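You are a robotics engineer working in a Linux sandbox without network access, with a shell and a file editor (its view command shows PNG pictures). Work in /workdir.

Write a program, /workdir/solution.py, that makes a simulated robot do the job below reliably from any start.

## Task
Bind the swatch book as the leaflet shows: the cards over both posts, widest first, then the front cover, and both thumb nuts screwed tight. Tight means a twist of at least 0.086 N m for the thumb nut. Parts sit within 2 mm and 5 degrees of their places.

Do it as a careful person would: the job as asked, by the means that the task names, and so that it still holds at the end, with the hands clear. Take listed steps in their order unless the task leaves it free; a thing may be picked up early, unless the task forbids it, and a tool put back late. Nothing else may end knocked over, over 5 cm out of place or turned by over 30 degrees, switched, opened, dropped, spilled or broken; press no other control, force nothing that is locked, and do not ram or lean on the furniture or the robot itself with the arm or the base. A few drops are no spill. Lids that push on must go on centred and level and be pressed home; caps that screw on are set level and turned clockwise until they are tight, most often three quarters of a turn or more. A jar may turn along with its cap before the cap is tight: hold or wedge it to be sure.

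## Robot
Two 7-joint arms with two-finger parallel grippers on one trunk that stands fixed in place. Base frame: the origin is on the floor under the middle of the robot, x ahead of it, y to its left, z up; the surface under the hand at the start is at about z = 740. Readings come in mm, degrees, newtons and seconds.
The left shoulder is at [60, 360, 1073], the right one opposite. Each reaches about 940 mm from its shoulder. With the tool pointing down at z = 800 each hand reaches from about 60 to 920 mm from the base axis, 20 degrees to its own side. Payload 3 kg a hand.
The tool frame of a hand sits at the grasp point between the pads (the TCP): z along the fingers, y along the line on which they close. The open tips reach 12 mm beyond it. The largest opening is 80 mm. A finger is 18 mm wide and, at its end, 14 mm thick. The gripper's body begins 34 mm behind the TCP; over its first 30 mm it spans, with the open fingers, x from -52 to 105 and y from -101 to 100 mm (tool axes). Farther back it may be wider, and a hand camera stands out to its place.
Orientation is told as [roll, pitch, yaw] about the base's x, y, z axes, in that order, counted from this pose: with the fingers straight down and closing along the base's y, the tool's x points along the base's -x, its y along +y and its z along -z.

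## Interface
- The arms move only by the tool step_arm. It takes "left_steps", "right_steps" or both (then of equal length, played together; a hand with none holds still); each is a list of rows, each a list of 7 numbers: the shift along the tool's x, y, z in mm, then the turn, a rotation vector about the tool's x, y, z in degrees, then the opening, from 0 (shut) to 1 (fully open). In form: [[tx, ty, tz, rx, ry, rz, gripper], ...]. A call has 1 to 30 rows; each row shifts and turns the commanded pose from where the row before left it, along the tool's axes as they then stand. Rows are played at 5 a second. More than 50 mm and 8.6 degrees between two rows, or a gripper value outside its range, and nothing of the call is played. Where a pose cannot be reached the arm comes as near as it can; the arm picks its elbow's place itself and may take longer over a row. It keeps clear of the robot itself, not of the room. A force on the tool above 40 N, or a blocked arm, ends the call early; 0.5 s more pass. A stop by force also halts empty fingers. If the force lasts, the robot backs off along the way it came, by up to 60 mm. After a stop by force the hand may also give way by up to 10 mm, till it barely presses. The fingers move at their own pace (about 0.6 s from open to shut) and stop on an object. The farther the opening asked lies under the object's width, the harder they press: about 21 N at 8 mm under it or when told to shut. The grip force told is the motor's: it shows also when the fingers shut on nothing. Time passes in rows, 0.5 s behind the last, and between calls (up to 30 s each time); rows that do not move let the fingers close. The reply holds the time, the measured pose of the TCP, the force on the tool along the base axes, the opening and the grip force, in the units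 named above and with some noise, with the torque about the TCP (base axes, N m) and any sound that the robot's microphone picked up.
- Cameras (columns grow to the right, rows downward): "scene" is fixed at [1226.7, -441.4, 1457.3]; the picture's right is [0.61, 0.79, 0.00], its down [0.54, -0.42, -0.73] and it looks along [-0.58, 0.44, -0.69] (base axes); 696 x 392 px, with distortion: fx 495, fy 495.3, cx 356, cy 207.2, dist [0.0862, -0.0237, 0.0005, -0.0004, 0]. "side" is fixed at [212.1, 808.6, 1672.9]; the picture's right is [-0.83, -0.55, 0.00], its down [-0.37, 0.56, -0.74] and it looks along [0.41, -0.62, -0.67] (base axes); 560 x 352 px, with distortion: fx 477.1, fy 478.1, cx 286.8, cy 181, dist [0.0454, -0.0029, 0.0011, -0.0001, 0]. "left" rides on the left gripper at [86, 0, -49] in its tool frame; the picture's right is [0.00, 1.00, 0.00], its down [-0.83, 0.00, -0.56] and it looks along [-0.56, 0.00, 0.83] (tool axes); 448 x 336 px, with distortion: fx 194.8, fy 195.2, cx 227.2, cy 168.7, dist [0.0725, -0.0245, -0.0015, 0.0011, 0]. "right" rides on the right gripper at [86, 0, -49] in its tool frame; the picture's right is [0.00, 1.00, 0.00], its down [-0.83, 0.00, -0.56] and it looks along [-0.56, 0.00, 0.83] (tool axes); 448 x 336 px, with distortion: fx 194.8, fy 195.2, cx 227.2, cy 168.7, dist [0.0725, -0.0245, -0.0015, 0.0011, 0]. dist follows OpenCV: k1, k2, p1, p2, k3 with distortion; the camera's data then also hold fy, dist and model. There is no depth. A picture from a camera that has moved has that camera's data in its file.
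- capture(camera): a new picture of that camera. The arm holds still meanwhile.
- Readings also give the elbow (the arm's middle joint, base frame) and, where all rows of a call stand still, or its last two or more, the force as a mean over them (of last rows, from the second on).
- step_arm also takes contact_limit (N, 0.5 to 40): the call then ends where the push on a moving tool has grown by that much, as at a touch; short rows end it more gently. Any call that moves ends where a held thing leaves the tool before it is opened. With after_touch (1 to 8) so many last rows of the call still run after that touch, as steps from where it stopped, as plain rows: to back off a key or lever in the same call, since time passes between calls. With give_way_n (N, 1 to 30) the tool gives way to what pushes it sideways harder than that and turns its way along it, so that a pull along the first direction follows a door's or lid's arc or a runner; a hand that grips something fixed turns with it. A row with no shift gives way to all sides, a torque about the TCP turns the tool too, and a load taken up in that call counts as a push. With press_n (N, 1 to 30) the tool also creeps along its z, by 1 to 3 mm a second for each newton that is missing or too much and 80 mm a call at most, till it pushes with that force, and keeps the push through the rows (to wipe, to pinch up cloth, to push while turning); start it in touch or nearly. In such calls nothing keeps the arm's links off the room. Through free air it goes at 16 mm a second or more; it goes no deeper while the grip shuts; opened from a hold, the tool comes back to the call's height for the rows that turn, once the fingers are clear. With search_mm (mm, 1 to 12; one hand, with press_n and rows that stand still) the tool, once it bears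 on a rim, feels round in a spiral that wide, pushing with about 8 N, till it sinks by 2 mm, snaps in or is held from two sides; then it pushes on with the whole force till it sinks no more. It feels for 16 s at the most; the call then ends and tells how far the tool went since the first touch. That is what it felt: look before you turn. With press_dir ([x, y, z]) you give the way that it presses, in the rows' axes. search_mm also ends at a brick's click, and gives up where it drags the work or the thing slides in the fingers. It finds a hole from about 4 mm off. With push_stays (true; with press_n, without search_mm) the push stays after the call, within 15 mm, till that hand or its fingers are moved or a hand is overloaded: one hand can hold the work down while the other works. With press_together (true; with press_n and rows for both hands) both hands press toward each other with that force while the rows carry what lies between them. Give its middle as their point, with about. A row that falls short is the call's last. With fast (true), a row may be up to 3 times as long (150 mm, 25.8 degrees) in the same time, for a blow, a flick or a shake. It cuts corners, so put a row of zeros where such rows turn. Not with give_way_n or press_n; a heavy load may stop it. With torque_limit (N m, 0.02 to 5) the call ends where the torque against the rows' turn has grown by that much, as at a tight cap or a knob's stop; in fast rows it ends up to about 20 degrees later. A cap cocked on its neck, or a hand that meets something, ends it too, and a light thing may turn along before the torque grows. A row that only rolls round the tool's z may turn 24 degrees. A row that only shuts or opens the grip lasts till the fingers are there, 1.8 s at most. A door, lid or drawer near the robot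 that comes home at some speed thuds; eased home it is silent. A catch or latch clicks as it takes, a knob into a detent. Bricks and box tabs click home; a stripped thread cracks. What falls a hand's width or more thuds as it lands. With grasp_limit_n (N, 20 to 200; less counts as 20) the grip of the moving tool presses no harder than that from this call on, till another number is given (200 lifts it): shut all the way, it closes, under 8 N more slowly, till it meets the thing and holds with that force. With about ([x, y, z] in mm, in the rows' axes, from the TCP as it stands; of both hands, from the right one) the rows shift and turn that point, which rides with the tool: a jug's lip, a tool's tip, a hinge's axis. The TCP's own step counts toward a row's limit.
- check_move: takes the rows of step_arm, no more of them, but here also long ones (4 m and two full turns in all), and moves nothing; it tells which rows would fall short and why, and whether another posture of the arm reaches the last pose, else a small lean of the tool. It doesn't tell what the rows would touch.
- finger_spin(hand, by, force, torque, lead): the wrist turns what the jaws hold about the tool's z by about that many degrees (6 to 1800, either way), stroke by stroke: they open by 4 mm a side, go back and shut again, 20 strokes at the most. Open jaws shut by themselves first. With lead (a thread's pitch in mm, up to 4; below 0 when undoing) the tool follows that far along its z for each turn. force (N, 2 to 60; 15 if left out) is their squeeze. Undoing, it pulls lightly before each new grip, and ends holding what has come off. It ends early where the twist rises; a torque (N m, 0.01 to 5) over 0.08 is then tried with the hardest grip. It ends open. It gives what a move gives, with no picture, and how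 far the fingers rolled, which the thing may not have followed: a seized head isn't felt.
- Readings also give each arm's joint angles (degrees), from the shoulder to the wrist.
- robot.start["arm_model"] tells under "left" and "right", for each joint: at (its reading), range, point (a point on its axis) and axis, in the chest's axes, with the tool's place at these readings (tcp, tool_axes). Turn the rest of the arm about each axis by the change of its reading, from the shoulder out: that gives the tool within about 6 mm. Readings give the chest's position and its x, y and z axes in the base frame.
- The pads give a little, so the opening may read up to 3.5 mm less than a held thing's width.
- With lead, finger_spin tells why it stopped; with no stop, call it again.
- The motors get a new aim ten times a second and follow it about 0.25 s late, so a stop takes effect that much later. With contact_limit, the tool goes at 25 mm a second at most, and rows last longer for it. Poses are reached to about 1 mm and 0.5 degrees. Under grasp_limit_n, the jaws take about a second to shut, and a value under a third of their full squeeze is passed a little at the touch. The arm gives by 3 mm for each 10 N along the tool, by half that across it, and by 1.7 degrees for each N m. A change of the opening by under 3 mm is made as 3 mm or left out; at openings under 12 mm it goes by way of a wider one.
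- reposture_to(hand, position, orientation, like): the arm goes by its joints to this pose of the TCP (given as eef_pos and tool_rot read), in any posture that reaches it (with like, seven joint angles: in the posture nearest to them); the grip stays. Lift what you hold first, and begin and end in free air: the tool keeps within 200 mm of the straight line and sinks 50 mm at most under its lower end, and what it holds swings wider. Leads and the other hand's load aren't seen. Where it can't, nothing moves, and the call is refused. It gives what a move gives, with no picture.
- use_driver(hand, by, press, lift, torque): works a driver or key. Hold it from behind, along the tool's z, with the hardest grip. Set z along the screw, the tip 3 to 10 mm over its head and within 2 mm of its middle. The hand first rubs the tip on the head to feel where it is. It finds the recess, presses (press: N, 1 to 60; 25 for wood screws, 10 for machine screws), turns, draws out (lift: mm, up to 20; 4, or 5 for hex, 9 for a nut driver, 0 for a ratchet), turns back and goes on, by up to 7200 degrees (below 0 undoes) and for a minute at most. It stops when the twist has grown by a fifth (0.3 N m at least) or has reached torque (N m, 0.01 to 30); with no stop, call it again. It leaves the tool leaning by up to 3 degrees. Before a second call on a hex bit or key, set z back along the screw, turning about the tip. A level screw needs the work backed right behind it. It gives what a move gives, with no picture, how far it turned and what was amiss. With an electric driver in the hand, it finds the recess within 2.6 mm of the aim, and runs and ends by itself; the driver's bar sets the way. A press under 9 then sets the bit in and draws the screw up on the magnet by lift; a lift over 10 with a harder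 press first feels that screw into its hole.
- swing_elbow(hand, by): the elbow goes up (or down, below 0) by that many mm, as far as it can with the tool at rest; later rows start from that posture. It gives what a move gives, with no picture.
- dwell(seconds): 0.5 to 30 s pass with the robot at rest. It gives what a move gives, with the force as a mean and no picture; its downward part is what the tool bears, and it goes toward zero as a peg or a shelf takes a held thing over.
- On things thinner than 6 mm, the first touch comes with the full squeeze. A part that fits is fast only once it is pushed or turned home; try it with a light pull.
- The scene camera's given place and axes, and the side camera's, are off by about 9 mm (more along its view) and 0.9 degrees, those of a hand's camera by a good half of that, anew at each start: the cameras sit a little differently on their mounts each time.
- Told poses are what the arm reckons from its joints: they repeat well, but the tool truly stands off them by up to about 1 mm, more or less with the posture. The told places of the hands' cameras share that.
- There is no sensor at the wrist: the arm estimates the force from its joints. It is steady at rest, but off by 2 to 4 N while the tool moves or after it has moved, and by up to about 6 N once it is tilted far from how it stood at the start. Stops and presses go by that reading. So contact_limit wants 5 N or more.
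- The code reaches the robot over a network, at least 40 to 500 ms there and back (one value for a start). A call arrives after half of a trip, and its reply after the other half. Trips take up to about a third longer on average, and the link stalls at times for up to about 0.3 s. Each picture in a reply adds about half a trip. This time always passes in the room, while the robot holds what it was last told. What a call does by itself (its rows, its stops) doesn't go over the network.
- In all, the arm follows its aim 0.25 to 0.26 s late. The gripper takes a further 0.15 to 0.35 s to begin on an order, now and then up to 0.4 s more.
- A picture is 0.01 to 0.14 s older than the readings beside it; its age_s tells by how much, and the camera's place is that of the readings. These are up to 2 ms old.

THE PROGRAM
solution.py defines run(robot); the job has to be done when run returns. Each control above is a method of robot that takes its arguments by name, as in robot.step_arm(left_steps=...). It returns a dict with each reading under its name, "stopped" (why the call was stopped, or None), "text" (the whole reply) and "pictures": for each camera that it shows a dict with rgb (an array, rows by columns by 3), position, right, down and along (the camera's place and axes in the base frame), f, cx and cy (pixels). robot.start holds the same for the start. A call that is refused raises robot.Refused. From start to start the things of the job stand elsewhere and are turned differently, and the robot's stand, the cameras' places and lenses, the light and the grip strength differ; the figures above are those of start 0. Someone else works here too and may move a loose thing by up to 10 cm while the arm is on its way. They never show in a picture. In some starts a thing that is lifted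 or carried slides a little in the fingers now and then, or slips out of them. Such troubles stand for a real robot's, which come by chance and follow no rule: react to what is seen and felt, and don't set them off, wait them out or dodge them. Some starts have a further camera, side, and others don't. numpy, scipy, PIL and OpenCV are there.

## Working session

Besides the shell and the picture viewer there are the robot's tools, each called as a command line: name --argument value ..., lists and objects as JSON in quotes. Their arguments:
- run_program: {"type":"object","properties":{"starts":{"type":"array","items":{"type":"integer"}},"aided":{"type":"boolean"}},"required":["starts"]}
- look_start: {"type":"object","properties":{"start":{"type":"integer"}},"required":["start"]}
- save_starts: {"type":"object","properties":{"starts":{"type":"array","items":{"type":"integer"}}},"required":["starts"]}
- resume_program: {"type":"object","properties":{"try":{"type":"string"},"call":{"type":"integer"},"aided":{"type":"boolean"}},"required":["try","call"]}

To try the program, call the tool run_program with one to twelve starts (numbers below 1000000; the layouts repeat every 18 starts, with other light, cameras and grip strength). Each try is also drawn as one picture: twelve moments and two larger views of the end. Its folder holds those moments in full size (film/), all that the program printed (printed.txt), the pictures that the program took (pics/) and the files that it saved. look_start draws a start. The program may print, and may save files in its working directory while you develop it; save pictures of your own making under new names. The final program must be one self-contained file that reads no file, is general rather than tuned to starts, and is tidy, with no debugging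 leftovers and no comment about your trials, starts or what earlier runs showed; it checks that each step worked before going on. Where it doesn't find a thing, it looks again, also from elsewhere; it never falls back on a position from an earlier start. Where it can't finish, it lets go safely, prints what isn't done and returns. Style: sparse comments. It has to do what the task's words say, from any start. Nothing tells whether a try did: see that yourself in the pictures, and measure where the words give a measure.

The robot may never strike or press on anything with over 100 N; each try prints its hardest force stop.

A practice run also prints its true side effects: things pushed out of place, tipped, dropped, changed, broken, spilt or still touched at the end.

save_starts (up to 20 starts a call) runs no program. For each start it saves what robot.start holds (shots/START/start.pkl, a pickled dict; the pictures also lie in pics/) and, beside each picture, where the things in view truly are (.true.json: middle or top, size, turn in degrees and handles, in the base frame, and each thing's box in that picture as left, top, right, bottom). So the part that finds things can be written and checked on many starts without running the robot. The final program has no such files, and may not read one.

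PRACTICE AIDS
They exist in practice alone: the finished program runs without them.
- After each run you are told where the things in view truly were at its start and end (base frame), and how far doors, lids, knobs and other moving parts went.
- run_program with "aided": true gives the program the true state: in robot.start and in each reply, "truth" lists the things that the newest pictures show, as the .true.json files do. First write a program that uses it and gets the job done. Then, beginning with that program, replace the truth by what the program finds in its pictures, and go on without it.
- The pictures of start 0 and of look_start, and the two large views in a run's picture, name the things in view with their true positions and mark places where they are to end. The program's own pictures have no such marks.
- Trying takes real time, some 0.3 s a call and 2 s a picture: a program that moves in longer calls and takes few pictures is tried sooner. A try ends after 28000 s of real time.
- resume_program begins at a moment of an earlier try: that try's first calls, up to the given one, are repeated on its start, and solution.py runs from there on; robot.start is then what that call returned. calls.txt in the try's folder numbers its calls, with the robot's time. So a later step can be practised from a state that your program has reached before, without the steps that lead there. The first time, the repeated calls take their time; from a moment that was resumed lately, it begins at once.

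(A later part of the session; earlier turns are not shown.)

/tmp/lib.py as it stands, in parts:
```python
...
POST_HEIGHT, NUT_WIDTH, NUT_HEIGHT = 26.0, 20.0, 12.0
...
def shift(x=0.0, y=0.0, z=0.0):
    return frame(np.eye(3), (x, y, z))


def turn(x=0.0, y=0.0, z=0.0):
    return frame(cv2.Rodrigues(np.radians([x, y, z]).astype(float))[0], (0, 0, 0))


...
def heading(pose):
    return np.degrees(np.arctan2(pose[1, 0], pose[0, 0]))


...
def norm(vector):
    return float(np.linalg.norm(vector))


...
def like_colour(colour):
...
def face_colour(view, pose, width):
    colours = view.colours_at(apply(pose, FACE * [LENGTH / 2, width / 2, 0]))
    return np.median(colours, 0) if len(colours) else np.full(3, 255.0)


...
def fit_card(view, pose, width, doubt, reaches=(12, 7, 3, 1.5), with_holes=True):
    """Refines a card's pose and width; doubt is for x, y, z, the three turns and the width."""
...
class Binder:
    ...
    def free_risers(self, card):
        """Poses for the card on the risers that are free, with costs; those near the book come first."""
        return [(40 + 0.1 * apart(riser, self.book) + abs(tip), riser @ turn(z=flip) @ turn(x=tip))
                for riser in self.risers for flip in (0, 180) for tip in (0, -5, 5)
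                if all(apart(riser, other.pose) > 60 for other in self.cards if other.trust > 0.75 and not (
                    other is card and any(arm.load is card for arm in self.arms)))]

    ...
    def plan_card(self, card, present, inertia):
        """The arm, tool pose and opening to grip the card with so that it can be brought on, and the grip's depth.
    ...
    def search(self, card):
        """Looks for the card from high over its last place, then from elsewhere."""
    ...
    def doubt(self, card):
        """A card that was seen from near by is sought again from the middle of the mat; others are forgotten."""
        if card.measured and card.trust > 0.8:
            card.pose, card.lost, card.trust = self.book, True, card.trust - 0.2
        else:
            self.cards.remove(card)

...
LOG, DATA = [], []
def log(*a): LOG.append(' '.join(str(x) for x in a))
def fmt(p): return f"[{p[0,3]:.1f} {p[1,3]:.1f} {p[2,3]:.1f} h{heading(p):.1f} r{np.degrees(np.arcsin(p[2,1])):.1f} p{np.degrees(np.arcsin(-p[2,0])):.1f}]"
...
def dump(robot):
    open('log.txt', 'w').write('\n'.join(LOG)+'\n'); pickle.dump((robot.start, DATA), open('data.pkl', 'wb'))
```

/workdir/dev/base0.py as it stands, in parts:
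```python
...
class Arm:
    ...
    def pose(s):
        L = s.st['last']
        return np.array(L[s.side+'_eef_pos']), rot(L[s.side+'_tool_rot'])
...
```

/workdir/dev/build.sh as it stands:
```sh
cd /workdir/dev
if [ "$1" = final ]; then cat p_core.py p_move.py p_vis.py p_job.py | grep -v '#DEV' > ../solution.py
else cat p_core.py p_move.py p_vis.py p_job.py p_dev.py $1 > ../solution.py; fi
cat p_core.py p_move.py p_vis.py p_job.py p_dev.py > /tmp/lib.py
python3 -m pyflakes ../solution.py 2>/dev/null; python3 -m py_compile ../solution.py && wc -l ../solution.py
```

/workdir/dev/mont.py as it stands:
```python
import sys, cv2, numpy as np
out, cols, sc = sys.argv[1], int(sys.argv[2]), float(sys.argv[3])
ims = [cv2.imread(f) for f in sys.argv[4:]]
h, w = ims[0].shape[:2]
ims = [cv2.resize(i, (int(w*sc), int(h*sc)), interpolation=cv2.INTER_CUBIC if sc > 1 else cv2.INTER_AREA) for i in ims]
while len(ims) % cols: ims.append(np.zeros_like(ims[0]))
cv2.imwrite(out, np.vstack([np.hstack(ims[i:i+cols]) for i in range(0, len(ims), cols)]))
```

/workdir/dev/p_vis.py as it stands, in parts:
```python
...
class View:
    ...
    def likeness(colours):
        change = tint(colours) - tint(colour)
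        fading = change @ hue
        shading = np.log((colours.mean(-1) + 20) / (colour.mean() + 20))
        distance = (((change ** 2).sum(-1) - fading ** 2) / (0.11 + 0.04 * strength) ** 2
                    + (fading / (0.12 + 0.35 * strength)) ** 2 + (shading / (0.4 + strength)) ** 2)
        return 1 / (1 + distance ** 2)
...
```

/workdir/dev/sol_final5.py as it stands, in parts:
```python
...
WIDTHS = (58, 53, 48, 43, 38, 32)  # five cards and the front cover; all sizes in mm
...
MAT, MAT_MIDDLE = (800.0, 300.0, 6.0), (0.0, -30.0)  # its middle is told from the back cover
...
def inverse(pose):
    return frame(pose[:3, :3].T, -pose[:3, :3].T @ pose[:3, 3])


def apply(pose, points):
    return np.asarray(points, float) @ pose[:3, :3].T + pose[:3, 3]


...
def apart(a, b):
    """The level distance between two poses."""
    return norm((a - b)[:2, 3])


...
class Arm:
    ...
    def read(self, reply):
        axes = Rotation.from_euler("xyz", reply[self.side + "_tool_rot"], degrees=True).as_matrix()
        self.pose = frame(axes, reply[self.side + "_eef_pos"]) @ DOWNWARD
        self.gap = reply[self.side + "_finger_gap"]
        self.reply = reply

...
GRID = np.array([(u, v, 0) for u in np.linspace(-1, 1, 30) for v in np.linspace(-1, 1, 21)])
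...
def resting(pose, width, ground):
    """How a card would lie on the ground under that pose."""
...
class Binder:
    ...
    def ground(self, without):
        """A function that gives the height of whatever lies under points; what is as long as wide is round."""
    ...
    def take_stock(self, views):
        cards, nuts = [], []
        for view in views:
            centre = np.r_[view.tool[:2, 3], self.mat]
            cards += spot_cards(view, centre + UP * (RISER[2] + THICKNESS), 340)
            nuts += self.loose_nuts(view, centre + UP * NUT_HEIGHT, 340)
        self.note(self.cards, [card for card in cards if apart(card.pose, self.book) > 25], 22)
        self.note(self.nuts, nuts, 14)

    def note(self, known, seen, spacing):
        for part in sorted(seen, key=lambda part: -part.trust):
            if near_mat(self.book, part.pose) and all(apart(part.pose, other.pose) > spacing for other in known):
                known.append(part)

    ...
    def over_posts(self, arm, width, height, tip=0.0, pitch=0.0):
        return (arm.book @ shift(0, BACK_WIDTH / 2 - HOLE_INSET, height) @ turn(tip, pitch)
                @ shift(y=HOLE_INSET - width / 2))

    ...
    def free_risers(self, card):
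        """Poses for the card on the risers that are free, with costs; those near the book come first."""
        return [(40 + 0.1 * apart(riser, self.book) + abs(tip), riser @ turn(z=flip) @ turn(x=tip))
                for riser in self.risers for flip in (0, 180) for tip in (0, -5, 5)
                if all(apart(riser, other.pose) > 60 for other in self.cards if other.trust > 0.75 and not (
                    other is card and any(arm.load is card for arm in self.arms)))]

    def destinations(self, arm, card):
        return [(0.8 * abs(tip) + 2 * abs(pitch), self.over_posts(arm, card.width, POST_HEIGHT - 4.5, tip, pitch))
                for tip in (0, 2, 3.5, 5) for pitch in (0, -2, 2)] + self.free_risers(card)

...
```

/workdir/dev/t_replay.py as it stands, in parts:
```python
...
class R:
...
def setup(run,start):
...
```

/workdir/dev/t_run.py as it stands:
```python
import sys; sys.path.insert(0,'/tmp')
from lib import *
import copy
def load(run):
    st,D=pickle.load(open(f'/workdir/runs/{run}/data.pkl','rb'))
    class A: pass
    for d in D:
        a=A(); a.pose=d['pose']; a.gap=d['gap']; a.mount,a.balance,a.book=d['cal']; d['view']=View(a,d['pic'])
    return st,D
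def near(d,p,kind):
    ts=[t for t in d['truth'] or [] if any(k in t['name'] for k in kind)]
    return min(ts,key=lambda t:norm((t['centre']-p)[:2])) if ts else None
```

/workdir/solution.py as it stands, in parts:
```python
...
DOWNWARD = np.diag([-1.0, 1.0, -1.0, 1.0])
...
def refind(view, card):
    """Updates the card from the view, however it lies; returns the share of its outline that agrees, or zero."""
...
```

```bash
cd /workdir; P=runs/044_start480014/pics; python3 dev/mont.py /tmp/m.png 3 1.0 $P/034_left.png $P/047_right.png $P/051_left.png $P/054_left.png $P/066_left.png $P/069_left.png $P/079_left.png $P/081_left.png $P/091_left.png
cat > dev/t_480.py <<'E'
import sys; sys.path.insert(0,'/workdir/dev')
from t_replay import *
b,view=setup('044_start480014',140); print(LOG); LOG.clear()
ids=sorted(int(os.path.basename(f).split('_')[0]) for f in glob.glob('/workdir/runs/044_start480014/pics/*.png'))
if __name__=='__main__':
  c=min(b.cards,key=lambda c:abs(c.width-58)-25*c.trust)
  for i in [i for i in ids if 30<i<125]:
    v=view(i)
    s=refind(v,c); c.measured=True; print(i,round(s,2),fmt(c.pose),c.width, c.colour.round(), fmt(v.tool@DOWNWARD))
E
cp solution.py /tmp/keep.py; sh dev/build.sh >/dev/null; cp /tmp/keep.py solution.py; python3 dev/t_480.py
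```

```text
['calibrated right 4 1.0 [790.4 94.4 750.0 h89.2 r0.0 p-0.0] [ 0.53  1.49 -1.71]', 'calibrated left 4 1.0 [789.0 94.9 750.0 h89.8 r0.0 p-0.0] [-0.51 -2.02  2.64]', "stock [('[665.1 345.6 757.1 h-90.2 r-0.0 p-0.0]', 53, 1.0), ('[856.4 345.4 757.0 h-90.4 r-0.1 p-0.0]', 47, 1.0), ('[761.8 -155.7 756.3 h-0.7 r0.1 p0.6]', 58, 1.0), ('[760.0 -246.0 756.3 h-0.9 r-0.1 p0.4]', 43, 1.0), ('[763.0 -65.0 756.5 h-0.7 r0.1 p0.4]', 37, 1.0), ('[759.2 343.4 758.0 h-89.7 r-0.1 p0.6]', 32, 0.83), ('[772.2 -106.5 756.3 h179.1 r-0.3 p-0.4]', 39, 0.77), ('[681.6 161.8 758.0 h0.0 r0.0 p-0.0]', 20, 1.3), ('[673.5 49.3 757.9 h0.0 r0.0 p-0.0]', 20, 0.99)]"]
34 1.0 [759.2 -155.2 756.6 h-0.2 r0.2 p0.4] 58 [154.  93. 179.] [720.9 -155.7 820.1 h-179.8 r-0.4 p23.5]
47 0.98 [826.7 -155.1 754.5 h-1.0 r0.0 p5.1] 58 [118.  70. 137.] [790.4 -165.6 896.4 h14.7 r0.0 p12.0]
51 0.77 [825.7 -158.1 755.2 h1.1 r2.8 p4.1] 58 [175. 107. 203.] [769.8 102.2 896.2 h-20.0 r0.1 p11.9]
54 0.0 [825.7 -158.1 755.2 h1.1 r2.8 p4.1] 58 [175. 107. 203.] [785.7 133.5 825.5 h89.3 r-5.8 p-0.2]
66 0.73 [826.1 -159.9 753.7 h1.2 r2.3 p4.1] 58 [147.  90. 170.] [766.1 91.1 895.6 h-20.9 r-0.2 p11.9]
69 0.0 [826.1 -159.9 753.7 h1.2 r2.3 p4.1] 58 [147.  90. 170.] [785.2 132.9 815.1 h90.1 r-0.1 p-1.0]
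79 0.81 [824.8 -160.9 752.8 h-0.9 r2.1 p5.5] 58 [159.  97. 184.] [765.9 91.0 895.7 h-20.8 r0.0 p11.9]
81 0.0 [824.8 -160.9 752.8 h-0.9 r2.1 p5.5] 58 [159.  97. 184.] [785.8 132.7 814.9 h89.8 r-0.2 p-0.9]
91 0.79 [824.9 -160.6 753.1 h0.0 r2.2 p4.9] 58 [165. 101. 192.] [764.5 88.0 896.6 h-20.9 r0.2 p11.9]
94 0.79 [824.1 -167.3 754.4 h2.8 r2.9 p4.3] 58 [158. 100. 179.] [786.1 121.9 819.8 h-90.5 r4.9 p0.1]
96 0.65 [789.3 98.8 759.5 h-88.8 r1.2 p5.0] 58 [83. 72. 70.] [787.7 126.6 822.4 h-89.1 r1.6 p12.3]
98 0.61 [789.7 97.2 758.2 h-88.9 r1.3 p5.0] 58 [76. 66. 64.] [788.6 106.0 823.7 h-89.2 r0.3 p5.4]
100 0.63 [789.9 97.3 758.1 h-89.0 r1.2 p5.0] 58 [77. 66. 65.] [788.6 102.5 828.4 h-90.6 r-0.6 p1.1]
112 0.64 [784.3 93.0 760.2 h-87.8 r3.9 p9.0] 58 [77. 68. 67.] [774.4 114.1 897.3 h-19.1 r-0.1 p11.9]
116 0.65 [788.1 83.8 763.4 h-90.2 r-0.6 p-0.9] 58 [74. 62. 62.] [783.2 113.8 820.7 h89.9 r-4.0 p15.0]
118 0.64 [788.6 83.8 764.6 h89.8 r-1.0 p0.6] 58 [88. 74. 74.] [788.1 105.6 823.0 h89.3 r0.5 p24.9]
120 0.69 [789.0 79.3 763.3 h-90.2 r-0.3 p-0.6] 58 [90. 78. 76.] [789.0 75.7 826.8 h89.3 r-1.2 p8.6]
122 0.69 [789.1 77.1 764.8 h-90.2 r-0.4 p-0.5] 58 [89. 78. 77.] [788.8 50.5 829.5 h88.9 r-1.1 p16.7]
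```

View /tmp/m.png

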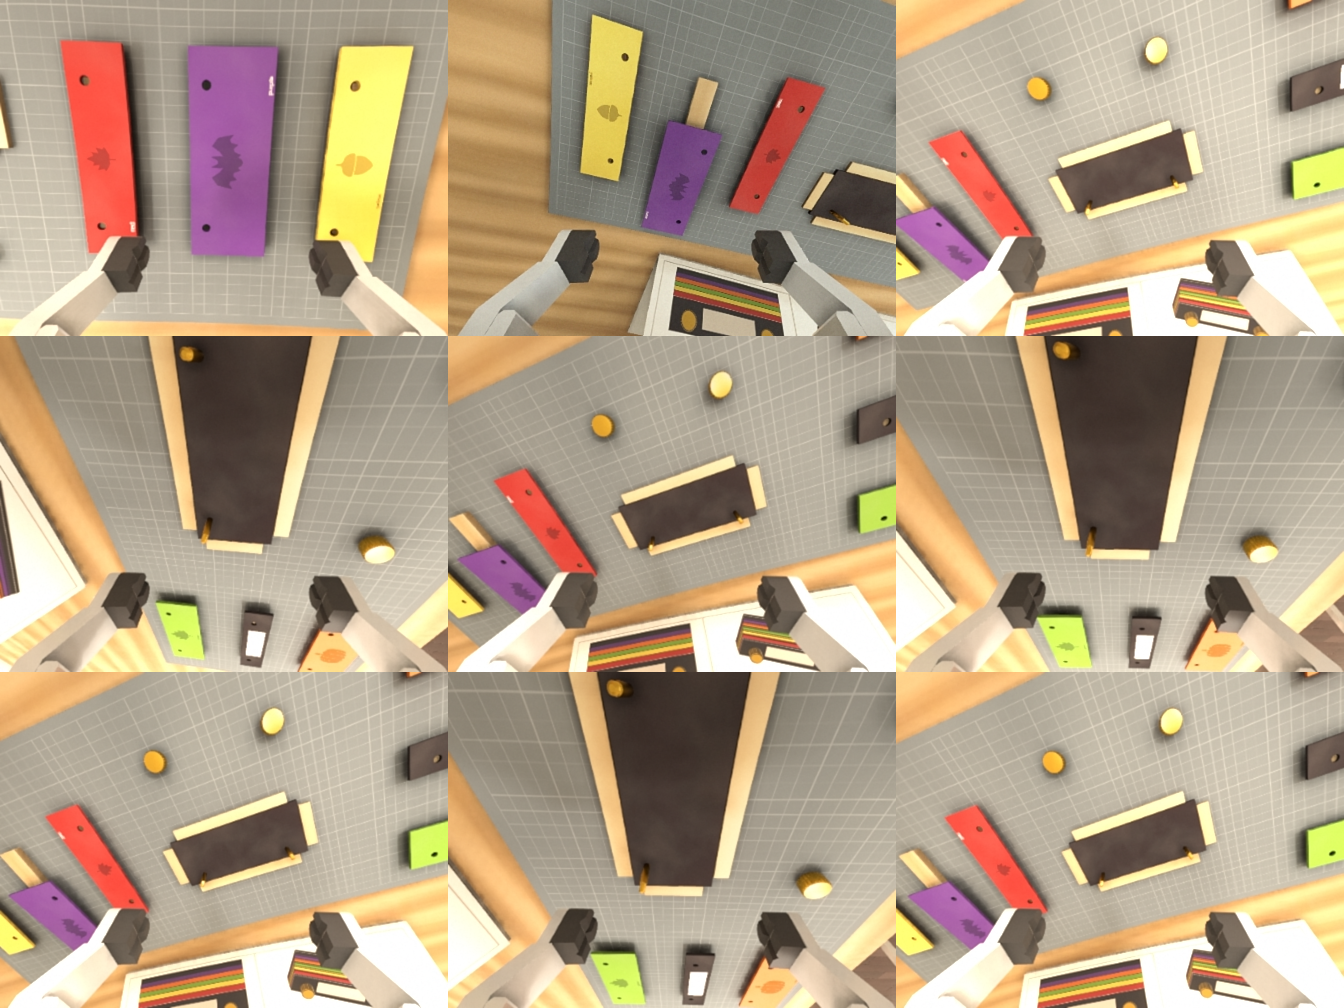

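```bash
cd /workdir; grep -n "def refind" -B2 -A48 dev/p_vis.py; grep -n "^class Part" -B2 -A36 dev/p_*.py | cut -d- -f2- | cut -c1-140
cat > dev/t_480b.py <<'E'
from t_480 import *
c=min(b.cards,key=lambda c:abs(c.width-58)-25*c.trust)
print(refind(view(34),c)); c.measured=True; c.trust=1.1
c.pose = shift(*c.pose[:2, 3], b.mat + NUT_HEIGHT) @ turn(z=heading(c.pose))
print(refind(view(47),c), fmt(c.pose))
p=b.plan_card(c,None,3); print(LOG[-1], p is None)
print([fmt(r) for r in b.risers]); print(len(b.free_risers(c)))
b.doubt(c); print(fmt(c.pose),c.trust)
print(refind(view(51),c), fmt(c.pose), c.colour)
E
cd dev; python3 t_480b.py | tail -7
```

```text
275-
276-
277:def refind(view, card):
278-    """Updates the card from the view, however it lies; returns the share of its outline that agrees, or zero."""
279-    def masks(flat):
280-        like = likeness(flat)
281-        yield from (like > level for level in (0.1, 0.3, 0.6, 0.85))
282-        yield from card_masks(flat)
283-
284-    def guesses():
285-        yield card.pose
286-        yield card.pose @ turn(z=180)
287-        for level, rolls in ((card.pose[2, 3], (0, -25, 25)), (book[2, 3] + POST_HEIGHT, (-65, 65))):
288-            shapes = card_shapes(view, (*card.pose[:2, 3], level), 420, masks)
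289-            for pose, _, colour in sorted(shapes, key=lambda shape: -likeness(shape[2])):
290-                if likeness(colour) > 0.08 and near_mat(book, pose):
291-                    yield from (pose @ turn(z=flip) @ turn(x=roll) for roll in rolls for flip in (0, 180))
292-    book, likeness = view.arm.book, like_colour(card.colour)
293-    best, found = -np.inf, (card.pose, card.width, card.colour, 0.0)
294-    widths = [card.width] if card.measured else sorted(WIDTHS, key=lambda width: abs(width - card.width))[:3]
295-    for guess in guesses():
296-        pose, width, share = max((fit_card(view, guess, width, (10, 10, 10, 8, 8, 10, 0.02)) for width in widths),
297-                                 key=lambda fit: fit[2])
298-        colour = face_colour(view, pose, width)
299-        score = share + 0.3 * likeness(colour) - 0.001 * apart(pose, card.pose)
300-        plausible = (near_mat(book, pose) and view.sees(view.project(holes(pose, width))).any()
301-                     and apply(pose, rim(width))[:, 2].min() > book[2, 3] - BACK_THICKNESS - MAT[2] - 5)
302-        if plausible and share > 0.6 and likeness(colour) > 0.08 and score > best:
303-            best, found = score, (pose, round(width), colour, share)
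304-            if share > 0.86 and score > 0.95:
305-                break
306-    log('refind', round(best, 2), found and (fmt(found[0]), round(float(found[1]), 1), round(float(likeness(found[2])), 2)))  #DEV
307-    card.pose, card.width, card.colour, share = found
308-    return share
309-
310-
311-def spot_back_cover(view, height):
312-    """The dark back cover between the pale strips of its cradle: its pose, or None."""
313-    ahead = view.camera[:3, 3] + 300 * view.camera[:3, 2]
314-    boxes = [box for box in patches(view, (*ahead[:2], height), 420, 2.0, dark_masks)
315-             if abs(box[1] - LENGTH) < 20 and abs(box[2] - BACK_WIDTH) < 13 and box[4] > 0.85]
316-    for middle, _, _, angle, _ in sorted(boxes, key=lambda box: abs(box[1] - LENGTH) + abs(box[2] - BACK_WIDTH)):
317-        pose = shift(*middle) @ turn(z=angle)
318-        face, strips, mat = (view.colours_at(apply(pose, rim(BACK_WIDTH, out)[BY_STRIPS])) for out in (-12, 6, 28))
319-        if min(len(face), len(strips), len(mat)) > 0.5 * BY_STRIPS.sum():
320-            face, strips, mat = (np.median(colours, 0) for colours in (face, strips, mat))
321-            wooden = strips[0] > 1.1 * mat[0] and yellowness(strips) > yellowness(mat) + 0.05
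322-            if wooden and face.max() < 0.8 * mat.max():
323-                return pose
324-    return None
325-
162-
163-
dev/p_vis.py:164:class Part:
165-    """A loose thing. Its pose is the middle of its top; a card's has x along it and y toward the holes."""
166-
167-    def __init__(self, pose, length, width, colour=None, trust=1.0, measured=False):
168-        self.pose, self.length, self.width, self.colour = pose, length, width, colour
169-        self.trust, self.measured = trust, measured
170-        self.lost, self.misses, self.pushed = False, 0, []
171-
172-
173-def holes(pose, width, height=0.0):
174-    return apply(pose, [(end * HOLE_X, width / 2 - HOLE_INSET, height) for end in (-1, 1)])
175-
176-
177-def near_mat(book, pose):
178-    """Whether the pose is on or beside the mat, and in front of the leaflet."""
179-    along, across, _ = apply(inverse(book), pose[:3, 3])
180-    return abs(along) < 520 and -260 < across < 135
181-
182-
183-def face_colour(view, pose, width):
184-    colours = view.colours_at(apply(pose, FACE * [LENGTH / 2, width / 2, 0]))
185-    return np.median(colours, 0) if len(colours) else np.full(3, 255.0)
186-
187-
188-def rim(width, beyond=0.0):
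189-    return np.c_[RIM[:, :2] * [LENGTH / 2, width / 2] + beyond * RIM[:, 2:], np.zeros(len(RIM))]
190-
191-
192-def seen_normals(view, pose, points, outward):
193-    along = view.project(apply(pose, points + np.cross(UP, outward))) - view.project(apply(pose, points))
194-    return unit(along[:, ::-1] * [-1, 1])
195-
196-
197-def fit_card(view, pose, width, doubt, reaches=(12, 7, 3, 1.5), with_holes=True):
198-    """Refines a card's pose and width; doubt is for x, y, z, the three turns and the width."""
199-    def top_edges(wide):
200-        return np.vstack([rim(wide), *(hole + HOLE_RADIUS * RING for hole in holes(np.eye(4), wide))])
1.0
0.9826086956521739 [826.6 -155.1 754.5 h-1.0 r0.0 p5.1]
plan 1204.9 right (14, 180, 16, -30, 2.5) [2.26 4.79] 0.9 True
['[665.1 345.6 757.1 h-90.2 r-0.0 p-0.0]', '[856.4 345.4 757.0 h-90.4 r-0.1 p-0.0]', '[761.8 -155.7 756.3 h-0.7 r0.1 p0.6]', '[760.0 -246.0 756.3 h-0.9 r-0.1 p0.4]', '[763.0 -65.0 756.5 h-0.7 r0.1 p0.4]', '[759.2 343.4 758.0 h-89.7 r-0.1 p0.6]', '[772.2 -106.5 756.3 h179.1 r-0.3 p-0.4]']
0
[789.0 94.9 750.0 h-90.2 r0.0 p-0.0] 0.9000000000000001
0.7611940298507462 [827.1 -166.2 749.4 h-176.4 r-1.6 p-2.6] [173.84 107.35 202.2 ]
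```

```bash
cd /workdir; sed -n 100,162p dev/p_vis.py; sed -n 222,275p dev/p_vis.py; ls dev/t_*.py | tr '\n' ' '; nproc; cat dev/t_ident.py; cat dev/t_run.py | head -20
```

```text
def yellowness(colours):
    return tint(colours) @ [0.5, 0.5, -1.0]


def like_brass(colours):
    yellow = yellowness(colours)
    redness = tint(colours) @ [1.0, -1.0, 0.0] / np.maximum(yellow, 0.1)
    return np.clip((yellow - 0.25) / 0.4, 0, 1) * np.clip((0.45 - abs(redness - 0.33)) / 0.15, 0, 1)


def patches(view, centre, half, scale, masks_of):
    """Yields the middle, length, width, direction and fullness of the box round each patch of each mask."""
    flat, seen, corner = view.from_above(centre, half, scale)
    for mask in masks_of(flat):
        mask = cv2.morphologyEx((mask & seen).astype(np.uint8), cv2.MORPH_OPEN, np.ones((3, 3)))
        for contour in cv2.findContours(mask, cv2.RETR_LIST, cv2.CHAIN_APPROX_SIMPLE)[0]:
            middle, (a, b), angle = cv2.minAreaRect(contour)
            if a * b * scale ** 2 > 150 and cv2.contourArea(contour, True) < 0:
                fullness = cv2.contourArea(cv2.convexHull(contour)) / (a * b)
                yield (np.r_[corner + scale * np.array(middle), centre[2]], scale * (max(a, b) + 0.5),
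                       scale * (min(a, b) + 0.5), angle + 90 * (b > a), fullness)


def solve(residuals, count):
    return least_squares(residuals, np.zeros(count), max_nfev=12, ftol=1e-4).x


def softened(misses, scale):
    return np.sign(misses) * scale * np.sqrt(np.log1p((misses / scale) ** 2))


def fit_outline(views, outline, likeness, doubt, reaches):
    """Fits a model to its outline in the views.

    outline(view, values) gives the points as a function of the values, and their outward normals in the picture.
    doubt is how far each value may be from zero. Returns the values and the share of the outline that agrees.
    """
    values, doubt = np.zeros(len(doubt)), np.array(doubt, float)
    for reach in reaches:
        seen, in_sight = [], 0
        for view in views:
            points, normals = outline(view, values)
            found, visible, good = view.edges(points(values), normals, reach, likeness)
            seen.append((view, points, found[good], normals[good], good))
            in_sight += max(visible.sum(), 0.4 * len(visible))

        def misses(trial):
            return np.concatenate([((view.project(points(trial)[good]) - found) * normals).sum(1)
                                   for view, points, found, normals, good in seen])
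        values = values + solve(lambda step: np.r_[softened(misses(values + step), reach / 4), (values + step) / doubt],
                                len(doubt))
    return values, (abs(misses(values)) < 0.9).sum() / in_sight


# ---------------------------------------------------------------- cards

RIM = np.array([(u, s, 0, s) for s in (-1, 1) for u in np.linspace(-0.96, 0.96, 30)]
               + [(s, u, s, 0) for s in (-1, 1) for u in np.linspace(-0.85, 0.85, 14)])
OUTWARD = np.c_[RIM[:, 2:], np.zeros(len(RIM))]
BY_STRIPS = (abs(RIM[:, :2]) < [0.85, 0.75]).any(1)
RING = np.array([(np.cos(a), np.sin(a), 0) for a in np.radians(np.arange(0, 360, 15))])
FACE = np.array([(s * u, v, 0) for s in (-1, 1) for u in (0.56, 0.62, 0.8, 0.88) for v in (-0.6, -0.3, 0, 0.3, 0.6)])

            best = (pose, share)
        if share > 0.86:
            break
    return best


def with_holes_ahead(view, pose, width, height=0.0):
    """The pose or its half turn, whichever has its holes where the face is interrupted."""
    def contrast(trial):
        total = 0.0
        for hole in holes(trial, width, height):
            inner, outer = (view.colours_at(hole + radius * RING @ trial[:3, :3].T) for radius in (1.5, 7.0))
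            if len(inner) and len(outer):
                total += np.linalg.norm(inner - np.median(outer, 0), axis=1).mean()
        return total
    return max((pose, pose @ turn(z=180)), key=contrast)


def dark_masks(flat):
    return (flat.max(-1) < level for level in (30, 40, 52, 66, 82, 100, 120, 145))


def card_masks(flat):
    tints = tint(flat)
    for angle in np.radians(np.arange(0, 360, 45)):
        strength = tints @ unit(np.cos(angle - np.radians([0, 120, 240])))
        yield from (strength > level for level in (0.12, 0.22, 0.34, 0.48, 0.65))
    for mask in dark_masks(flat):
        gaps = ndimage.label(~mask)[0]
        yield from (mask, mask | (np.bincount(gaps.ravel())[gaps] < 700))  # the cover with its label filled in


def card_shapes(view, centre, half, masks_of=card_masks):
    """Yields the rough pose, width and colour of each card-shaped patch that stands out from its surroundings."""
    boxes = [box for box in patches(view, centre, half, 2.0, masks_of)
             if abs(box[1] - LENGTH) < 35 and 20 < box[2] < 80 and box[4] > 0.75]
    tried = []
    for middle, _, width, angle, _ in sorted(boxes, key=lambda box: abs(box[1] - LENGTH)):
        if all(norm(middle - other) > 5 for other in tried):
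            tried.append(middle)
            pose = shift(*middle) @ turn(z=angle)
            colour = face_colour(view, pose, width)
            around = view.colours_at(apply(pose, rim(width, 12)))
            if len(around) and like_colour(colour)(around).mean() < 0.4:
                yield pose, width, colour


def spot_cards(view, centre, half):
    """The cards that lie level at the centre's height."""
    for pose, width, colour in card_shapes(view, centre, half):
        pose, width, share = fit_card(view, pose, width, (10, 10, 2, 1.5, 1, 10, 10), (4, 2.5, 1.5), with_holes=False)
        if share > 0.5 and 27 < width < 63:
            yield Part(with_holes_ahead(view, pose, width), LENGTH, width, colour, share)

dev/t_203.py dev/t_480.py dev/t_480b.py dev/t_7778.py dev/t_7778b.py dev/t_7778c.py dev/t_7778d.py dev/t_93.py dev/t_99.py dev/t_board.py dev/t_card.py dev/t_card2.py dev/t_follow.py dev/t_ident.py dev/t_nut.py dev/t_nut2.py dev/t_osc.py dev/t_osc2.py dev/t_push.py dev/t_refind.py dev/t_replay.py dev/t_run.py dev/t_spot.py dev/t_tip.py dev/t_vis.py dev/t_x.py dev/t_yaw.py dev/t_z.py dev/t_z2.py 2
import os; os.environ['OMP_NUM_THREADS']='1'
from t_replay import *
from multiprocessing import Pool
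OFF={58:(-30,-250),53:(-125,250),48:(65,250),43:(-30,-340),38:(-30,-160),32:(-30,250)}
def one(run):
    try: b,view=setup(run,140)
    except Exception as e: return [(run,'SETUP',repr(e))]
    ids=sorted(int(os.path.basename(f).split('_')[0]) for f in glob.glob(f'/workdir/runs/{run}/pics/*.png'))
    ids=[i for i in ids if i][10:]; out=[]
    for w,o in OFF.items():
        c=min(b.cards,key=lambda c:norm(c.pose[:2,3]-b.book[:2,3]-o))
        for i in ids:
            v=view(i)
            if apart(v.tool,c.pose)<45 and 40<v.tool[2,3]-c.pose[2,3]<70: break
        else: out.append((run,'NOVIEW',w)); continue
        w0=c.width; d=copy.deepcopy(c); s=refind(v,d)
        other=max(fit_card(v,p,k,(10,10,10,8,8,10,.02))[2] for k in WIDTHS if k!=w and abs(k-w)<7 for p in (c.pose,c.pose@turn(z=180)))
        out.append((run,w,d.width,round(w0,1),round(s,2),round(other,2),round(tilt(d.pose),1),i))
    return out
if __name__=='__main__':
    runs=[os.path.basename(r) for k in ('026','029','032','034') for r in sorted(glob.glob(f'/workdir/runs/{k}_*'))]
    R=sum(Pool(4).map(one,runs),[])
    print([r for r in R if isinstance(r[1],str)]); R=[r for r in R if not isinstance(r[1],str)]
    print(len(R),'wrong',[r for r in R if r[1]!=r[2]])
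    for w in WIDTHS:
        A=np.array([r[3:7] for r in R if r[1]==w],float); print(w,'rough',A[:,0].min(),A[:,0].max(),'share min',A[:,1].min(),'other max',A[:,2].max(),'margin',round((A[:,1]-A[:,2]).min(),2),'tilt max',A[:,3].max())
    for r in sorted(R,key=lambda r:r[4]-r[5])[:6]: print(*r)
import sys; sys.path.insert(0,'/tmp')
from lib import *
import copy
def load(run):
    st,D=pickle.load(open(f'/workdir/runs/{run}/data.pkl','rb'))
    class A: pass
    for d in D:
        a=A(); a.pose=d['pose']; a.gap=d['gap']; a.mount,a.balance,a.book=d['cal']; d['view']=View(a,d['pic'])
    return st,D
def near(d,p,kind):
    ts=[t for t in d['truth'] or [] if any(k in t['name'] for k in kind)]
    return min(ts,key=lambda t:norm((t['centre']-p)[:2])) if ts else None
```

```bash
cd /workdir; sed -n 84,99p dev/p_vis.py; grep -n "def strain" -B30 -A22 dev/p_core.py; grep -n "def within_reach" -A16 dev/p_*.py | cut -d- -f2- ; grep -n "^IMPOSSIBLE\|^MAT\|^RISER\|^LENGTH\|^WIDTHS\|MAT_MIDDLE =" dev/p_*.py
```

```text
    return logs - logs.mean(-1, keepdims=True)


def like_colour(colour):
    hue, strength = unit(tint(colour)), norm(tint(colour))

    def likeness(colours):
        change = tint(colours) - tint(colour)
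        fading = change @ hue
        shading = np.log((colours.mean(-1) + 20) / (colour.mean() + 20))
        distance = (((change ** 2).sum(-1) - fading ** 2) / (0.11 + 0.04 * strength) ** 2
                    + (fading / (0.12 + 0.35 * strength)) ** 2 + (shading / (0.4 + strength)) ** 2)
        return 1 / (1 + distance ** 2)
    return likeness


117-        lens = robot.start["pictures"][side]
118-        axes = Rotation.from_matrix(np.c_[lens["right"], lens["down"], lens["along"]]).as_matrix()
119-        self.mount = self.told_mount = inverse(self.pose) @ frame(axes, lens["position"])
120-        self.balance = np.ones(3, np.float32)
121-        self.book = None
122-        self.load, self.hold = None, None
123-
124-    def read(self, reply):
125-        axes = Rotation.from_euler("xyz", reply[self.side + "_tool_rot"], degrees=True).as_matrix()
126-        self.pose = frame(axes, reply[self.side + "_eef_pos"]) @ DOWNWARD
127-        self.gap = reply[self.side + "_finger_gap"]
128-        self.reply = reply
129-
130-    def posture(self, pose):
131-        """With the elbow up: the reach to spare (mm), the wrist's bend and its roll (degrees)."""
132-        along = pose[:3, 2]
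133-        flange = pose[:3, 3] - self.hand_length * along - self.shoulder
134-        forearm = unit(flange)
135-        for _ in range(3):
136-            out = unit(forearm - along * (forearm @ along))
137-            wrist = flange - self.hand_offset * out
138-            span = norm(wrist)
139-            line = wrist / span
140-            cosine = (span ** 2 + self.fore ** 2 - self.upper ** 2) / (2 * span * self.fore)
141-            dip = np.arccos(np.clip(cosine, -1, 1)) + self.crook
142-            forearm = np.cos(dip) * line - np.sin(dip) * unit(UP - line * line[2])
143-        roll = self.sign * np.degrees(np.arctan2(-out @ pose[:3, 1], -out @ pose[:3, 0]))
144-        middle = np.mean(self.roll_range)
145-        return self.upper + self.fore - span, np.degrees(np.arccos(forearm @ along)), middle + wrap(roll - middle)
146-
147:    def strain(self, pose):
148-        """A cost that grows toward the arm's limits and toward the other arm."""
149-        spare, bend, roll = self.posture(pose)
150-        low, high = self.roll_range
151-        margin = min(spare, bend - 10, roll - low, high - roll, 200 + self.sign * pose[1, 3])
152-        return 0.03 * max(0.0, 22 - margin) ** 2 + IMPOSSIBLE * (margin < 5)
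153-
154-    def bearing(self, point):
155-        way = point - self.shoulder
156-        return np.degrees(np.arctan2(way[1], way[0]))
157-
158-    def is_over(self, pose):
159-        return apart(pose, self.pose) < 45 and pose[:3, 1] @ self.pose[:3, 1] > 0.9
160-
161-    def downward(self):
162-        return (-self.pose[2, :3]).tolist()
163-
164-    def rows(self, start, end, step, swing):
165-        spin = turn_of(inverse(start) @ end)
166-        way = end[:3, 3] - start[:3, 3]
167-        count = max(1, int(np.ceil(max(norm(way) / step, norm(spin) / swing))))
168-        return [[*((start @ turn(*spin * i / count))[:3, :3].T @ way / count), *spin / count] for i in range(count)]
169-
dev/p_move.py:1:    def within_reach(self, pose, spare=12.0):
2-        """The pose, drawn level toward the shoulder as far as needed."""
3-        inward = unit((self.shoulder - pose[:3, 3]) * [1, 1, 0])
4-        for _ in range(8):
5-            pose = shift(*inward * max(0.0, spare - self.posture(pose)[0])) @ pose
6-        return pose
7-
8-    def route(self, goal, height):
9-        """Up to the height, across with the wrist rolling inside its range, and down to the goal."""
10-        start, end = (shift(z=max(0.0, height - pose[2, 3])) @ pose for pose in (self.aim, goal))
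11-        rolled = self.sign * (self.posture(end)[2] - self.posture(start)[2])
12-        yaw = rolled + wrap(heading(end) - heading(start) - rolled)
13-        lean = turn_of(inverse(turn(z=yaw) @ start) @ end)
14-        way = end[:3, 3] - start[:3, 3]
15-        count = max(1, int(np.ceil(max(norm(way) / 40, (abs(yaw) + norm(lean)) / 7.5))))
16-        across = [frame((turn(z=yaw * k) @ start @ turn(*lean * k))[:3, :3], start[:3, 3] + way * k)
17-                  for k in np.arange(1, count) / count]
dev/p_core.py:13:WIDTHS = (58, 53, 48, 43, 38, 32)  # five cards and the front cover; all sizes in mm
dev/p_core.py:14:LENGTH, THICKNESS = 150.0, 3.0
dev/p_core.py:21:MAT, MAT_MIDDLE = (800.0, 300.0, 6.0), (0.0, -30.0)  # its middle is told from the back cover
dev/p_core.py:22:RISER, CRADLE = (124.0, 22.0, 8.0), (175.0, 89.0)
dev/p_core.py:25:IMPOSSIBLE = 1000.0
dev/p_plan.py:1:LENGTH, THICK, SPAN, INSET = 150.0, 3.0, 52.5, 11.0
```

```bash
cd /workdir/dev; cat > t_stock.py <<'E'
import os; os.environ['OMP_NUM_THREADS']='1'
from t_replay import *
from multiprocessing import Pool
OFF={58:(-30,-250),53:(-125,250),48:(65,250),43:(-30,-340),38:(-30,-160),32:(-30,250)}
def one(run):
    try: b,view=setup(run,140)
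    except Exception as e: return run,'SETUP '+repr(e)
    out=[]
    for c in b.cards:
        d=min(norm(c.pose[:2,3]-b.book[:2,3]-o) for o in OFF.values())
        out.append((d<12,round(c.width),round(float(c.trust),2),c.colour.round().astype(int).tolist(),(c.pose[:2,3]-b.book[:2,3]).round().tolist()))
    pickle.dump((b.book,b.mat,b.cards,b.nuts,b.risers,b.stack),open(f'/tmp/stock_{run}.pkl','wb'))
    return run,b.book[:2,3].round().tolist(),out
if __name__=='__main__':
    runs=[os.path.basename(r) for k in ('043','044') for r in sorted(glob.glob(f'/workdir/runs/{k}_*'))]
    for r in Pool(2).map(one,runs):
        if len(r)==2: print(r); continue
        print(r[0],r[1],'real',sum(o[0] for o in r[2]),'min',min(o[2] for o in r[2] if o[0]),'false',[o[1:] for o in r[2] if not o[0]])
E
time timeout 400 python3 t_stock.py
```

```text
043_start203 [740.0, 45.0] real 6 min 0.99 false []
043_start306 [790.0, -6.0] real 6 min 0.97 false []
043_start307 [789.0, 94.0] real 6 min 0.98 false []
043_start310 [739.0, -5.0] real 6 min 0.95 false []
043_start312 [739.0, -6.0] real 6 min 1.0 false []
043_start315 [789.0, -55.0] real 6 min 1.0 false []
043_start318 [741.0, -5.0] real 6 min 1.0 false []
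043_start319 [741.0, -5.0] real 6 min 1.0 false []
043_start321 [789.0, -3.0] real 6 min 0.99 false []
043_start4003 [740.0, 97.0] real 6 min 0.99 false []
043_start60008 [791.0, 95.0] real 6 min 0.98 false []
043_start654322 [740.0, -5.0] real 6 min 0.99 false []
044_start240003 [790.0, -54.0] real 6 min 0.97 false [(46, 0.56, [100, 101, 82], [23.0, 179.0])]
044_start416 [740.0, -104.0] real 6 min 0.99 false []
044_start417 [739.0, -3.0] real 6 min 0.9 false []
044_start422 [790.0, 95.0] real 6 min 0.77 false []
044_start424 [739.0, -4.0] real 6 min 0.88 false []
044_start425 [789.0, -5.0] real 6 min 0.99 false []
044_start430 [739.0, 44.0] real 6 min 0.85 false []
044_start431 [740.0, -4.0] real 6 min 0.98 false []
044_start480014 [789.0, 95.0] real 6 min 0.83 false [(39, 0.77, [131, 116, 128], [-17.0, -201.0])]
044_start5009 [742.0, 45.0] real 6 min 0.84 false []
044_start72001 [790.0, 93.0] real 6 min 0.99 false []
044_start900007 [741.0, 94.0] real 6 min 0.83 false []
real	0m21.537s
user	0m40.020s
sys	0m1.930s
```

```bash
cd /workdir; python3 - <<'E'
import glob,re
rows=[]
for f in glob.glob('runs/*/log.txt'):
    for l in open(f):
        m=re.search(r"refind (\S+) \('(.*?)', ([\d.]+), ([\d.]+)\)",l)
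        if m and m[1]!='-inf': rows.append((float(m[4]),float(m[1]),f.split('/')[1],m[2],m[3]))
print(len(rows))
for r in sorted(rows)[:22]: print(r)
E
cd dev; cat > t_480c.py <<'E'
from t_480 import *
c=min(b.cards,key=lambda c:abs(c.width-58)-25*c.trust)
for col in ([154,93,179],[118,70,137],[175,107,203]):
    print([round(float(like_colour(np.array(col,float))(np.array(k,float))),2) for k in ([83,72,70],[76,66,64],[90,78,76])])
cs=sorted([c for c in b.cards if c.trust>.8],key=lambda c:-c.width)
for p,q in zip(b.stack+cs,cs): print(round(q.width), round(float(like_colour(q.colour)(p.colour)),3))
v=view(51); 
for g in (b.book,b.book@turn(z=180)):
    p,w,s=fit_card(v,g,58,(10,10,10,8,8,10,.02)); print(fmt(p),s,face_colour(v,p,58),like_colour(np.array([118,70,137.]))(face_colour(v,p,58)))
E
python3 t_480c.py | tail -11
```

```text
1650
(0.1, 1.0, '038_start92', '[643.2 144.4 753.2 h-89.9 r-10.0 p-0.2]', '53.0')
(0.13, 0.66, '019_start26', '[960.8 -36.7 758.9 h-94.9 r-29.4 p-0.5]', '37.3')
(0.16, 0.97, '040_start92', '[766.4 -90.2 767.5 h-88.1 r-0.6 p0.9]', '32.0')
(0.18, 1.02, '038_start92', '[639.6 85.8 754.1 h-89.1 r-12.2 p0.5]', '53.0')
(0.19, 0.5, '019_start38', '[957.6 -86.0 755.5 h-123.4 r-32.4 p-0.3]', '43.0')
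(0.25, 1.07, '024_start63', '[665.2 194.1 756.8 h-89.8 r0.5 p-0.2]', '53.1')
(0.26, 0.89, '040_start92', '[740.5 -105.2 750.0 h-89.8 r-1.1 p-0.2]', '64.0')
(0.28, 1.07, '038_start92', '[630.4 149.3 755.2 h-91.2 r-16.0 p-0.9]', '53.0')
(0.3, 1.09, '038_start92', '[627.4 144.8 755.8 h-89.8 r-18.5 p-0.6]', '53.0')
(0.34, 1.1, '038_start92', '[615.0 144.2 757.4 h-90.1 r-0.0 p0.0]', '53.0')
(0.34, 1.1, '038_start92', '[689.8 144.9 752.9 h-90.2 r12.7 p-0.7]', '32.0')
(0.37, 0.64, '019_start38', '[968.0 -56.0 757.8 h71.8 r34.3 p-7.2]', '43.0')
(0.37, 0.95, '038_start92', '[701.7 146.5 756.5 h-90.1 r-0.7 p-0.2]', '32.0')
(0.37, 1.06, '038_start92', '[638.9 86.4 754.3 h-89.8 r-10.9 p-0.1]', '53.0')
(0.38, 1.05, '038_start92', '[629.8 149.6 756.5 h-91.6 r-14.0 p-0.4]', '53.0')
(0.39, 1.11, '019_start38', '[750.3 -105.1 761.6 h-90.3 r-0.4 p-0.1]', '43.0')
(0.42, 0.72, '019_start38', '[974.5 -52.2 751.0 h67.1 r35.1 p-2.8]', '43.0')
(0.42, 1.12, '038_start92', '[626.3 144.7 756.5 h-90.1 r-16.4 p-0.2]', '53.0')
(0.44, 1.13, '040_start92', '[615.0 144.6 757.5 h-89.8 r0.1 p0.0]', '53.0')
(0.47, 1.07, '038_start92', '[689.3 146.5 752.9 h-90.4 r17.2 p0.1]', '32.0')
(0.49, 1.15, '039_start99', '[669.5 195.0 756.7 h-90.3 r0.1 p-0.2]', '53.0')
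(0.51, 1.15, '038_start99', '[666.2 194.0 756.5 h-89.8 r0.2 p-0.2]', '53.0')
[0.08, 0.08, 0.09]
[0.1, 0.09, 0.1]
[0.07, 0.07, 0.08]
58 0.075
53 0.005
47 0.031
43 0.147
37 0.011
32 0.003
[786.3 94.0 754.6 h-89.4 r11.9 p2.4] 0.6153846153846154 [91.45 80.25 79.63] 0.1196911397865825
[786.3 93.8 754.5 h90.6 r-11.6 p-2.6] 0.5772357723577236 [91.38 80.13 79.32] 0.11757603499321484
```

```bash
cd /workdir; python3 - <<'E'
import re
p='dev/p_vis.py'; s=open(p).read()
old="        if plausible and share > 0.6 and likeness(colour) > 0.08 and score > best:\n"
new="        if plausible and share > 0.6 and likeness(colour) > max(0.08, 0.95 - share) and score > best:\n"
assert old in s; open(p,'w').write(s.replace(old,new))
p='dev/p_job.py'; s=open(p).read()
old="""        self.note(self.nuts, nuts, 14)
"""
new="""        self.note(self.nuts, nuts, 14)
        for better, card in itertools.combinations(self.cards, 2):
            if card in cards and better.trust > card.trust and apart(better.pose, card.pose) < 60:
                card.trust = min(card.trust, 0.7)  # the gap between two cards can look like a card
"""
assert old in s; s=s.replace(old,new)
old=s[s.index('        return [(40 + 0.1 * apart(riser, self.book)'):s.index('    def destinations')]
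new='''        others = [other for other in self.cards if other is not card and other.trust > 0.75]
        held = any(arm.load is card for arm in self.arms)
        return [(40 + 0.1 * apart(riser, self.book) + abs(tip), riser @ turn(z=flip) @ turn(x=tip))
                for riser in self.risers for flip in (0, 180) for tip in (0, -5, 5)
                if (held or apart(riser, card.pose) > 15) and all(apart(riser, other.pose) > 60 for other in others)]

'''
s=s.replace(old,new); open(p,'w').write(s)
E
sh dev/build.sh >/dev/null; cp dev/sol_final5.py solution.py; cd dev; python3 t_480b.py | tail -6 | head -4
cat > t_sweep.py <<'E'
import os; os.environ['OMP_NUM_THREADS']='1'
from t_replay import *
from multiprocessing import Pool
def make(run):
    r=R(); r.start=pickle.load(open('/workdir/shots/140/start.pkl','rb')); b=Binder(r)
    b.book,b.mat,b.cards,b.nuts,b.risers,b.stack=pickle.load(open(f'/tmp/stock_{run}.pkl','rb'))
    for a in b.arms: a.book=b.book
    return b
def one(run):
    b=make(run); out=[]
    for w in WIDTHS:
        c=min(b.cards,key=lambda c:abs(c.width-w)); c.width=w; home=c.pose
        for r,a in itertools.product((50,75,100),range(0,360,45)):
            p=shift(r*np.cos(np.radians(a)),r*np.sin(np.radians(a)))@home
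            pts=apply(p,GRID*[75,w/2,0])
            rs,b.risers=b.risers,[]; g=b.ground(c)(pts,2); b.risers=rs
            if g.max()>b.mat+1: continue
            if abs(apply(inverse(b.book),p[:3,3])[1]-MAT_MIDDLE[1])>150: continue
            c.pose=resting(p,w,b.ground(c)); LOG.clear()
            plan=b.plan_card(c,None,0)
            out.append((w,r,a,c.pose[:2,3].round().tolist(),None if plan is None else (plan[0].side,round(plan[3],1),bool(plan[3]<1.2+4*abs(c.pose[2,1]))),float(LOG[-1].split()[1])))
        b.cards.remove(c); c.pose=b.over_posts(b.arms[0],w,len(b.stack)*3); b.stack.append(c)
    return run,b.book[:2,3].round(),out
if __name__=='__main__':
    for run,book,out in Pool(2).imap(one,sys.argv[1:]):
        print(run,book,len(out),'push',sum(1 for o in out if o[4] and o[4][2]),'handover',sum(1 for o in out if o[4] and o[5]>60))
        print('  none:',[o[:4] for o in out if not o[4]],flush=True)
E
time timeout 500 python3 t_sweep.py 043_start307 043_start315
```

```text
0.9826086956521739 [826.6 -155.1 754.5 h-1.0 r0.0 p5.1]
plan 69.8 right (14, 180, 8, 20, 0) [9.5 9.5] 0.9 False
['[665.1 345.6 757.1 h-90.2 r-0.0 p-0.0]', '[856.4 345.4 757.0 h-90.4 r-0.1 p-0.0]', '[761.8 -155.7 756.3 h-0.7 r0.1 p0.6]', '[760.0 -246.0 756.3 h-0.9 r-0.1 p0.4]', '[763.0 -65.0 756.5 h-0.7 r0.1 p0.4]', '[759.2 343.4 758.0 h-89.7 r-0.1 p0.6]']
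6
043_start307 [789.  94.] 103 push 31 handover 43
  none: [(48, 50, 0, [906.0, 343.0]), (48, 50, 45, [891.0, 379.0]), (48, 50, 315, [891.0, 308.0]), (48, 75, 45, [909.0, 396.0]), (48, 75, 315, [909.0, 290.0])]
043_start315 [789. -55.] 103 push 30 handover 33
  none: [(48, 50, 0, [907.0, 193.0]), (48, 50, 45, [892.0, 229.0]), (48, 50, 315, [892.0, 158.0]), (48, 75, 45, [910.0, 246.0]), (48, 75, 270, [857.0, 118.0]), (48, 75, 315, [910.0, 140.0])]
real	1m46.834s
user	3m21.120s
sys	0m0.139s
```

```bash
cd /workdir/dev; time timeout 560 python3 t_sweep.py 043_start306 043_start4003 044_start416 043_start310
```

```text
043_start306 [790.  -6.] 101 push 30 handover 31
  none: [(48, 50, 0, [907.0, 244.0]), (48, 50, 45, [892.0, 279.0]), (48, 50, 315, [892.0, 209.0])]
043_start4003 [740.  97.] 103 push 26 handover 24
  none: [(48, 75, 315, [858.0, 296.0])]
044_start416 [ 740. -104.] 106 push 30 handover 25
  none: [(48, 75, 45, [859.0, 199.0]), (48, 75, 315, [859.0, 93.0])]
043_start310 [739.  -5.] 104 push 33 handover 28
  none: [(48, 75, 315, [858.0, 191.0])]
real	2m48.740s
user	5m16.099s
sys	0m0.170s
```

```bash
cd /workdir/dev; timeout 200 python3 t_stock.py | grep -v "false \[\]"; cd ..; sh dev/build.sh final; cp solution.py dev/sol_final6.py; diff dev/sol_final5.py solution.py; awk 'length>120' solution.py | wc -l; python3 -m pyflakes solution.py 2>&1 | head -3
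```

```text
044_start240003 [790.0, -54.0] real 6 min 0.97 false [(46, 0.56, [100, 101, 82], [23.0, 179.0])]
044_start480014 [789.0, 95.0] real 6 min 0.83 false [(39, 0.7, [131, 116, 128], [-17.0, -201.0])]
1422 ../solution.py
564c564
<         if plausible and share > 0.6 and likeness(colour) > 0.08 and score > best:
---
>         if plausible and share > 0.6 and likeness(colour) > max(0.08, 0.95 - share) and score > best:
923a924,926
>         for better, card in itertools.combinations(self.cards, 2):
>             if card in cards and better.trust > card.trust and apart(better.pose, card.pose) < 60:
>                 card.trust = min(card.trust, 0.7)  # the gap between two cards can look like a card
976a980,981
>         others = [other for other in self.cards if other is not card and other.trust > 0.75]
>         held = any(arm.load is card for arm in self.arms)
979,980c984
<                 if all(apart(riser, other.pose) > 60 for other in self.cards if other.trust > 0.75 and not (
<                     other is card and any(arm.load is card for arm in self.arms)))]
---
>                 if (held or apart(riser, card.pose) > 15) and all(apart(riser, other.pose) > 60 for other in others)]
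0
python3.13: No module named pyflakes
```

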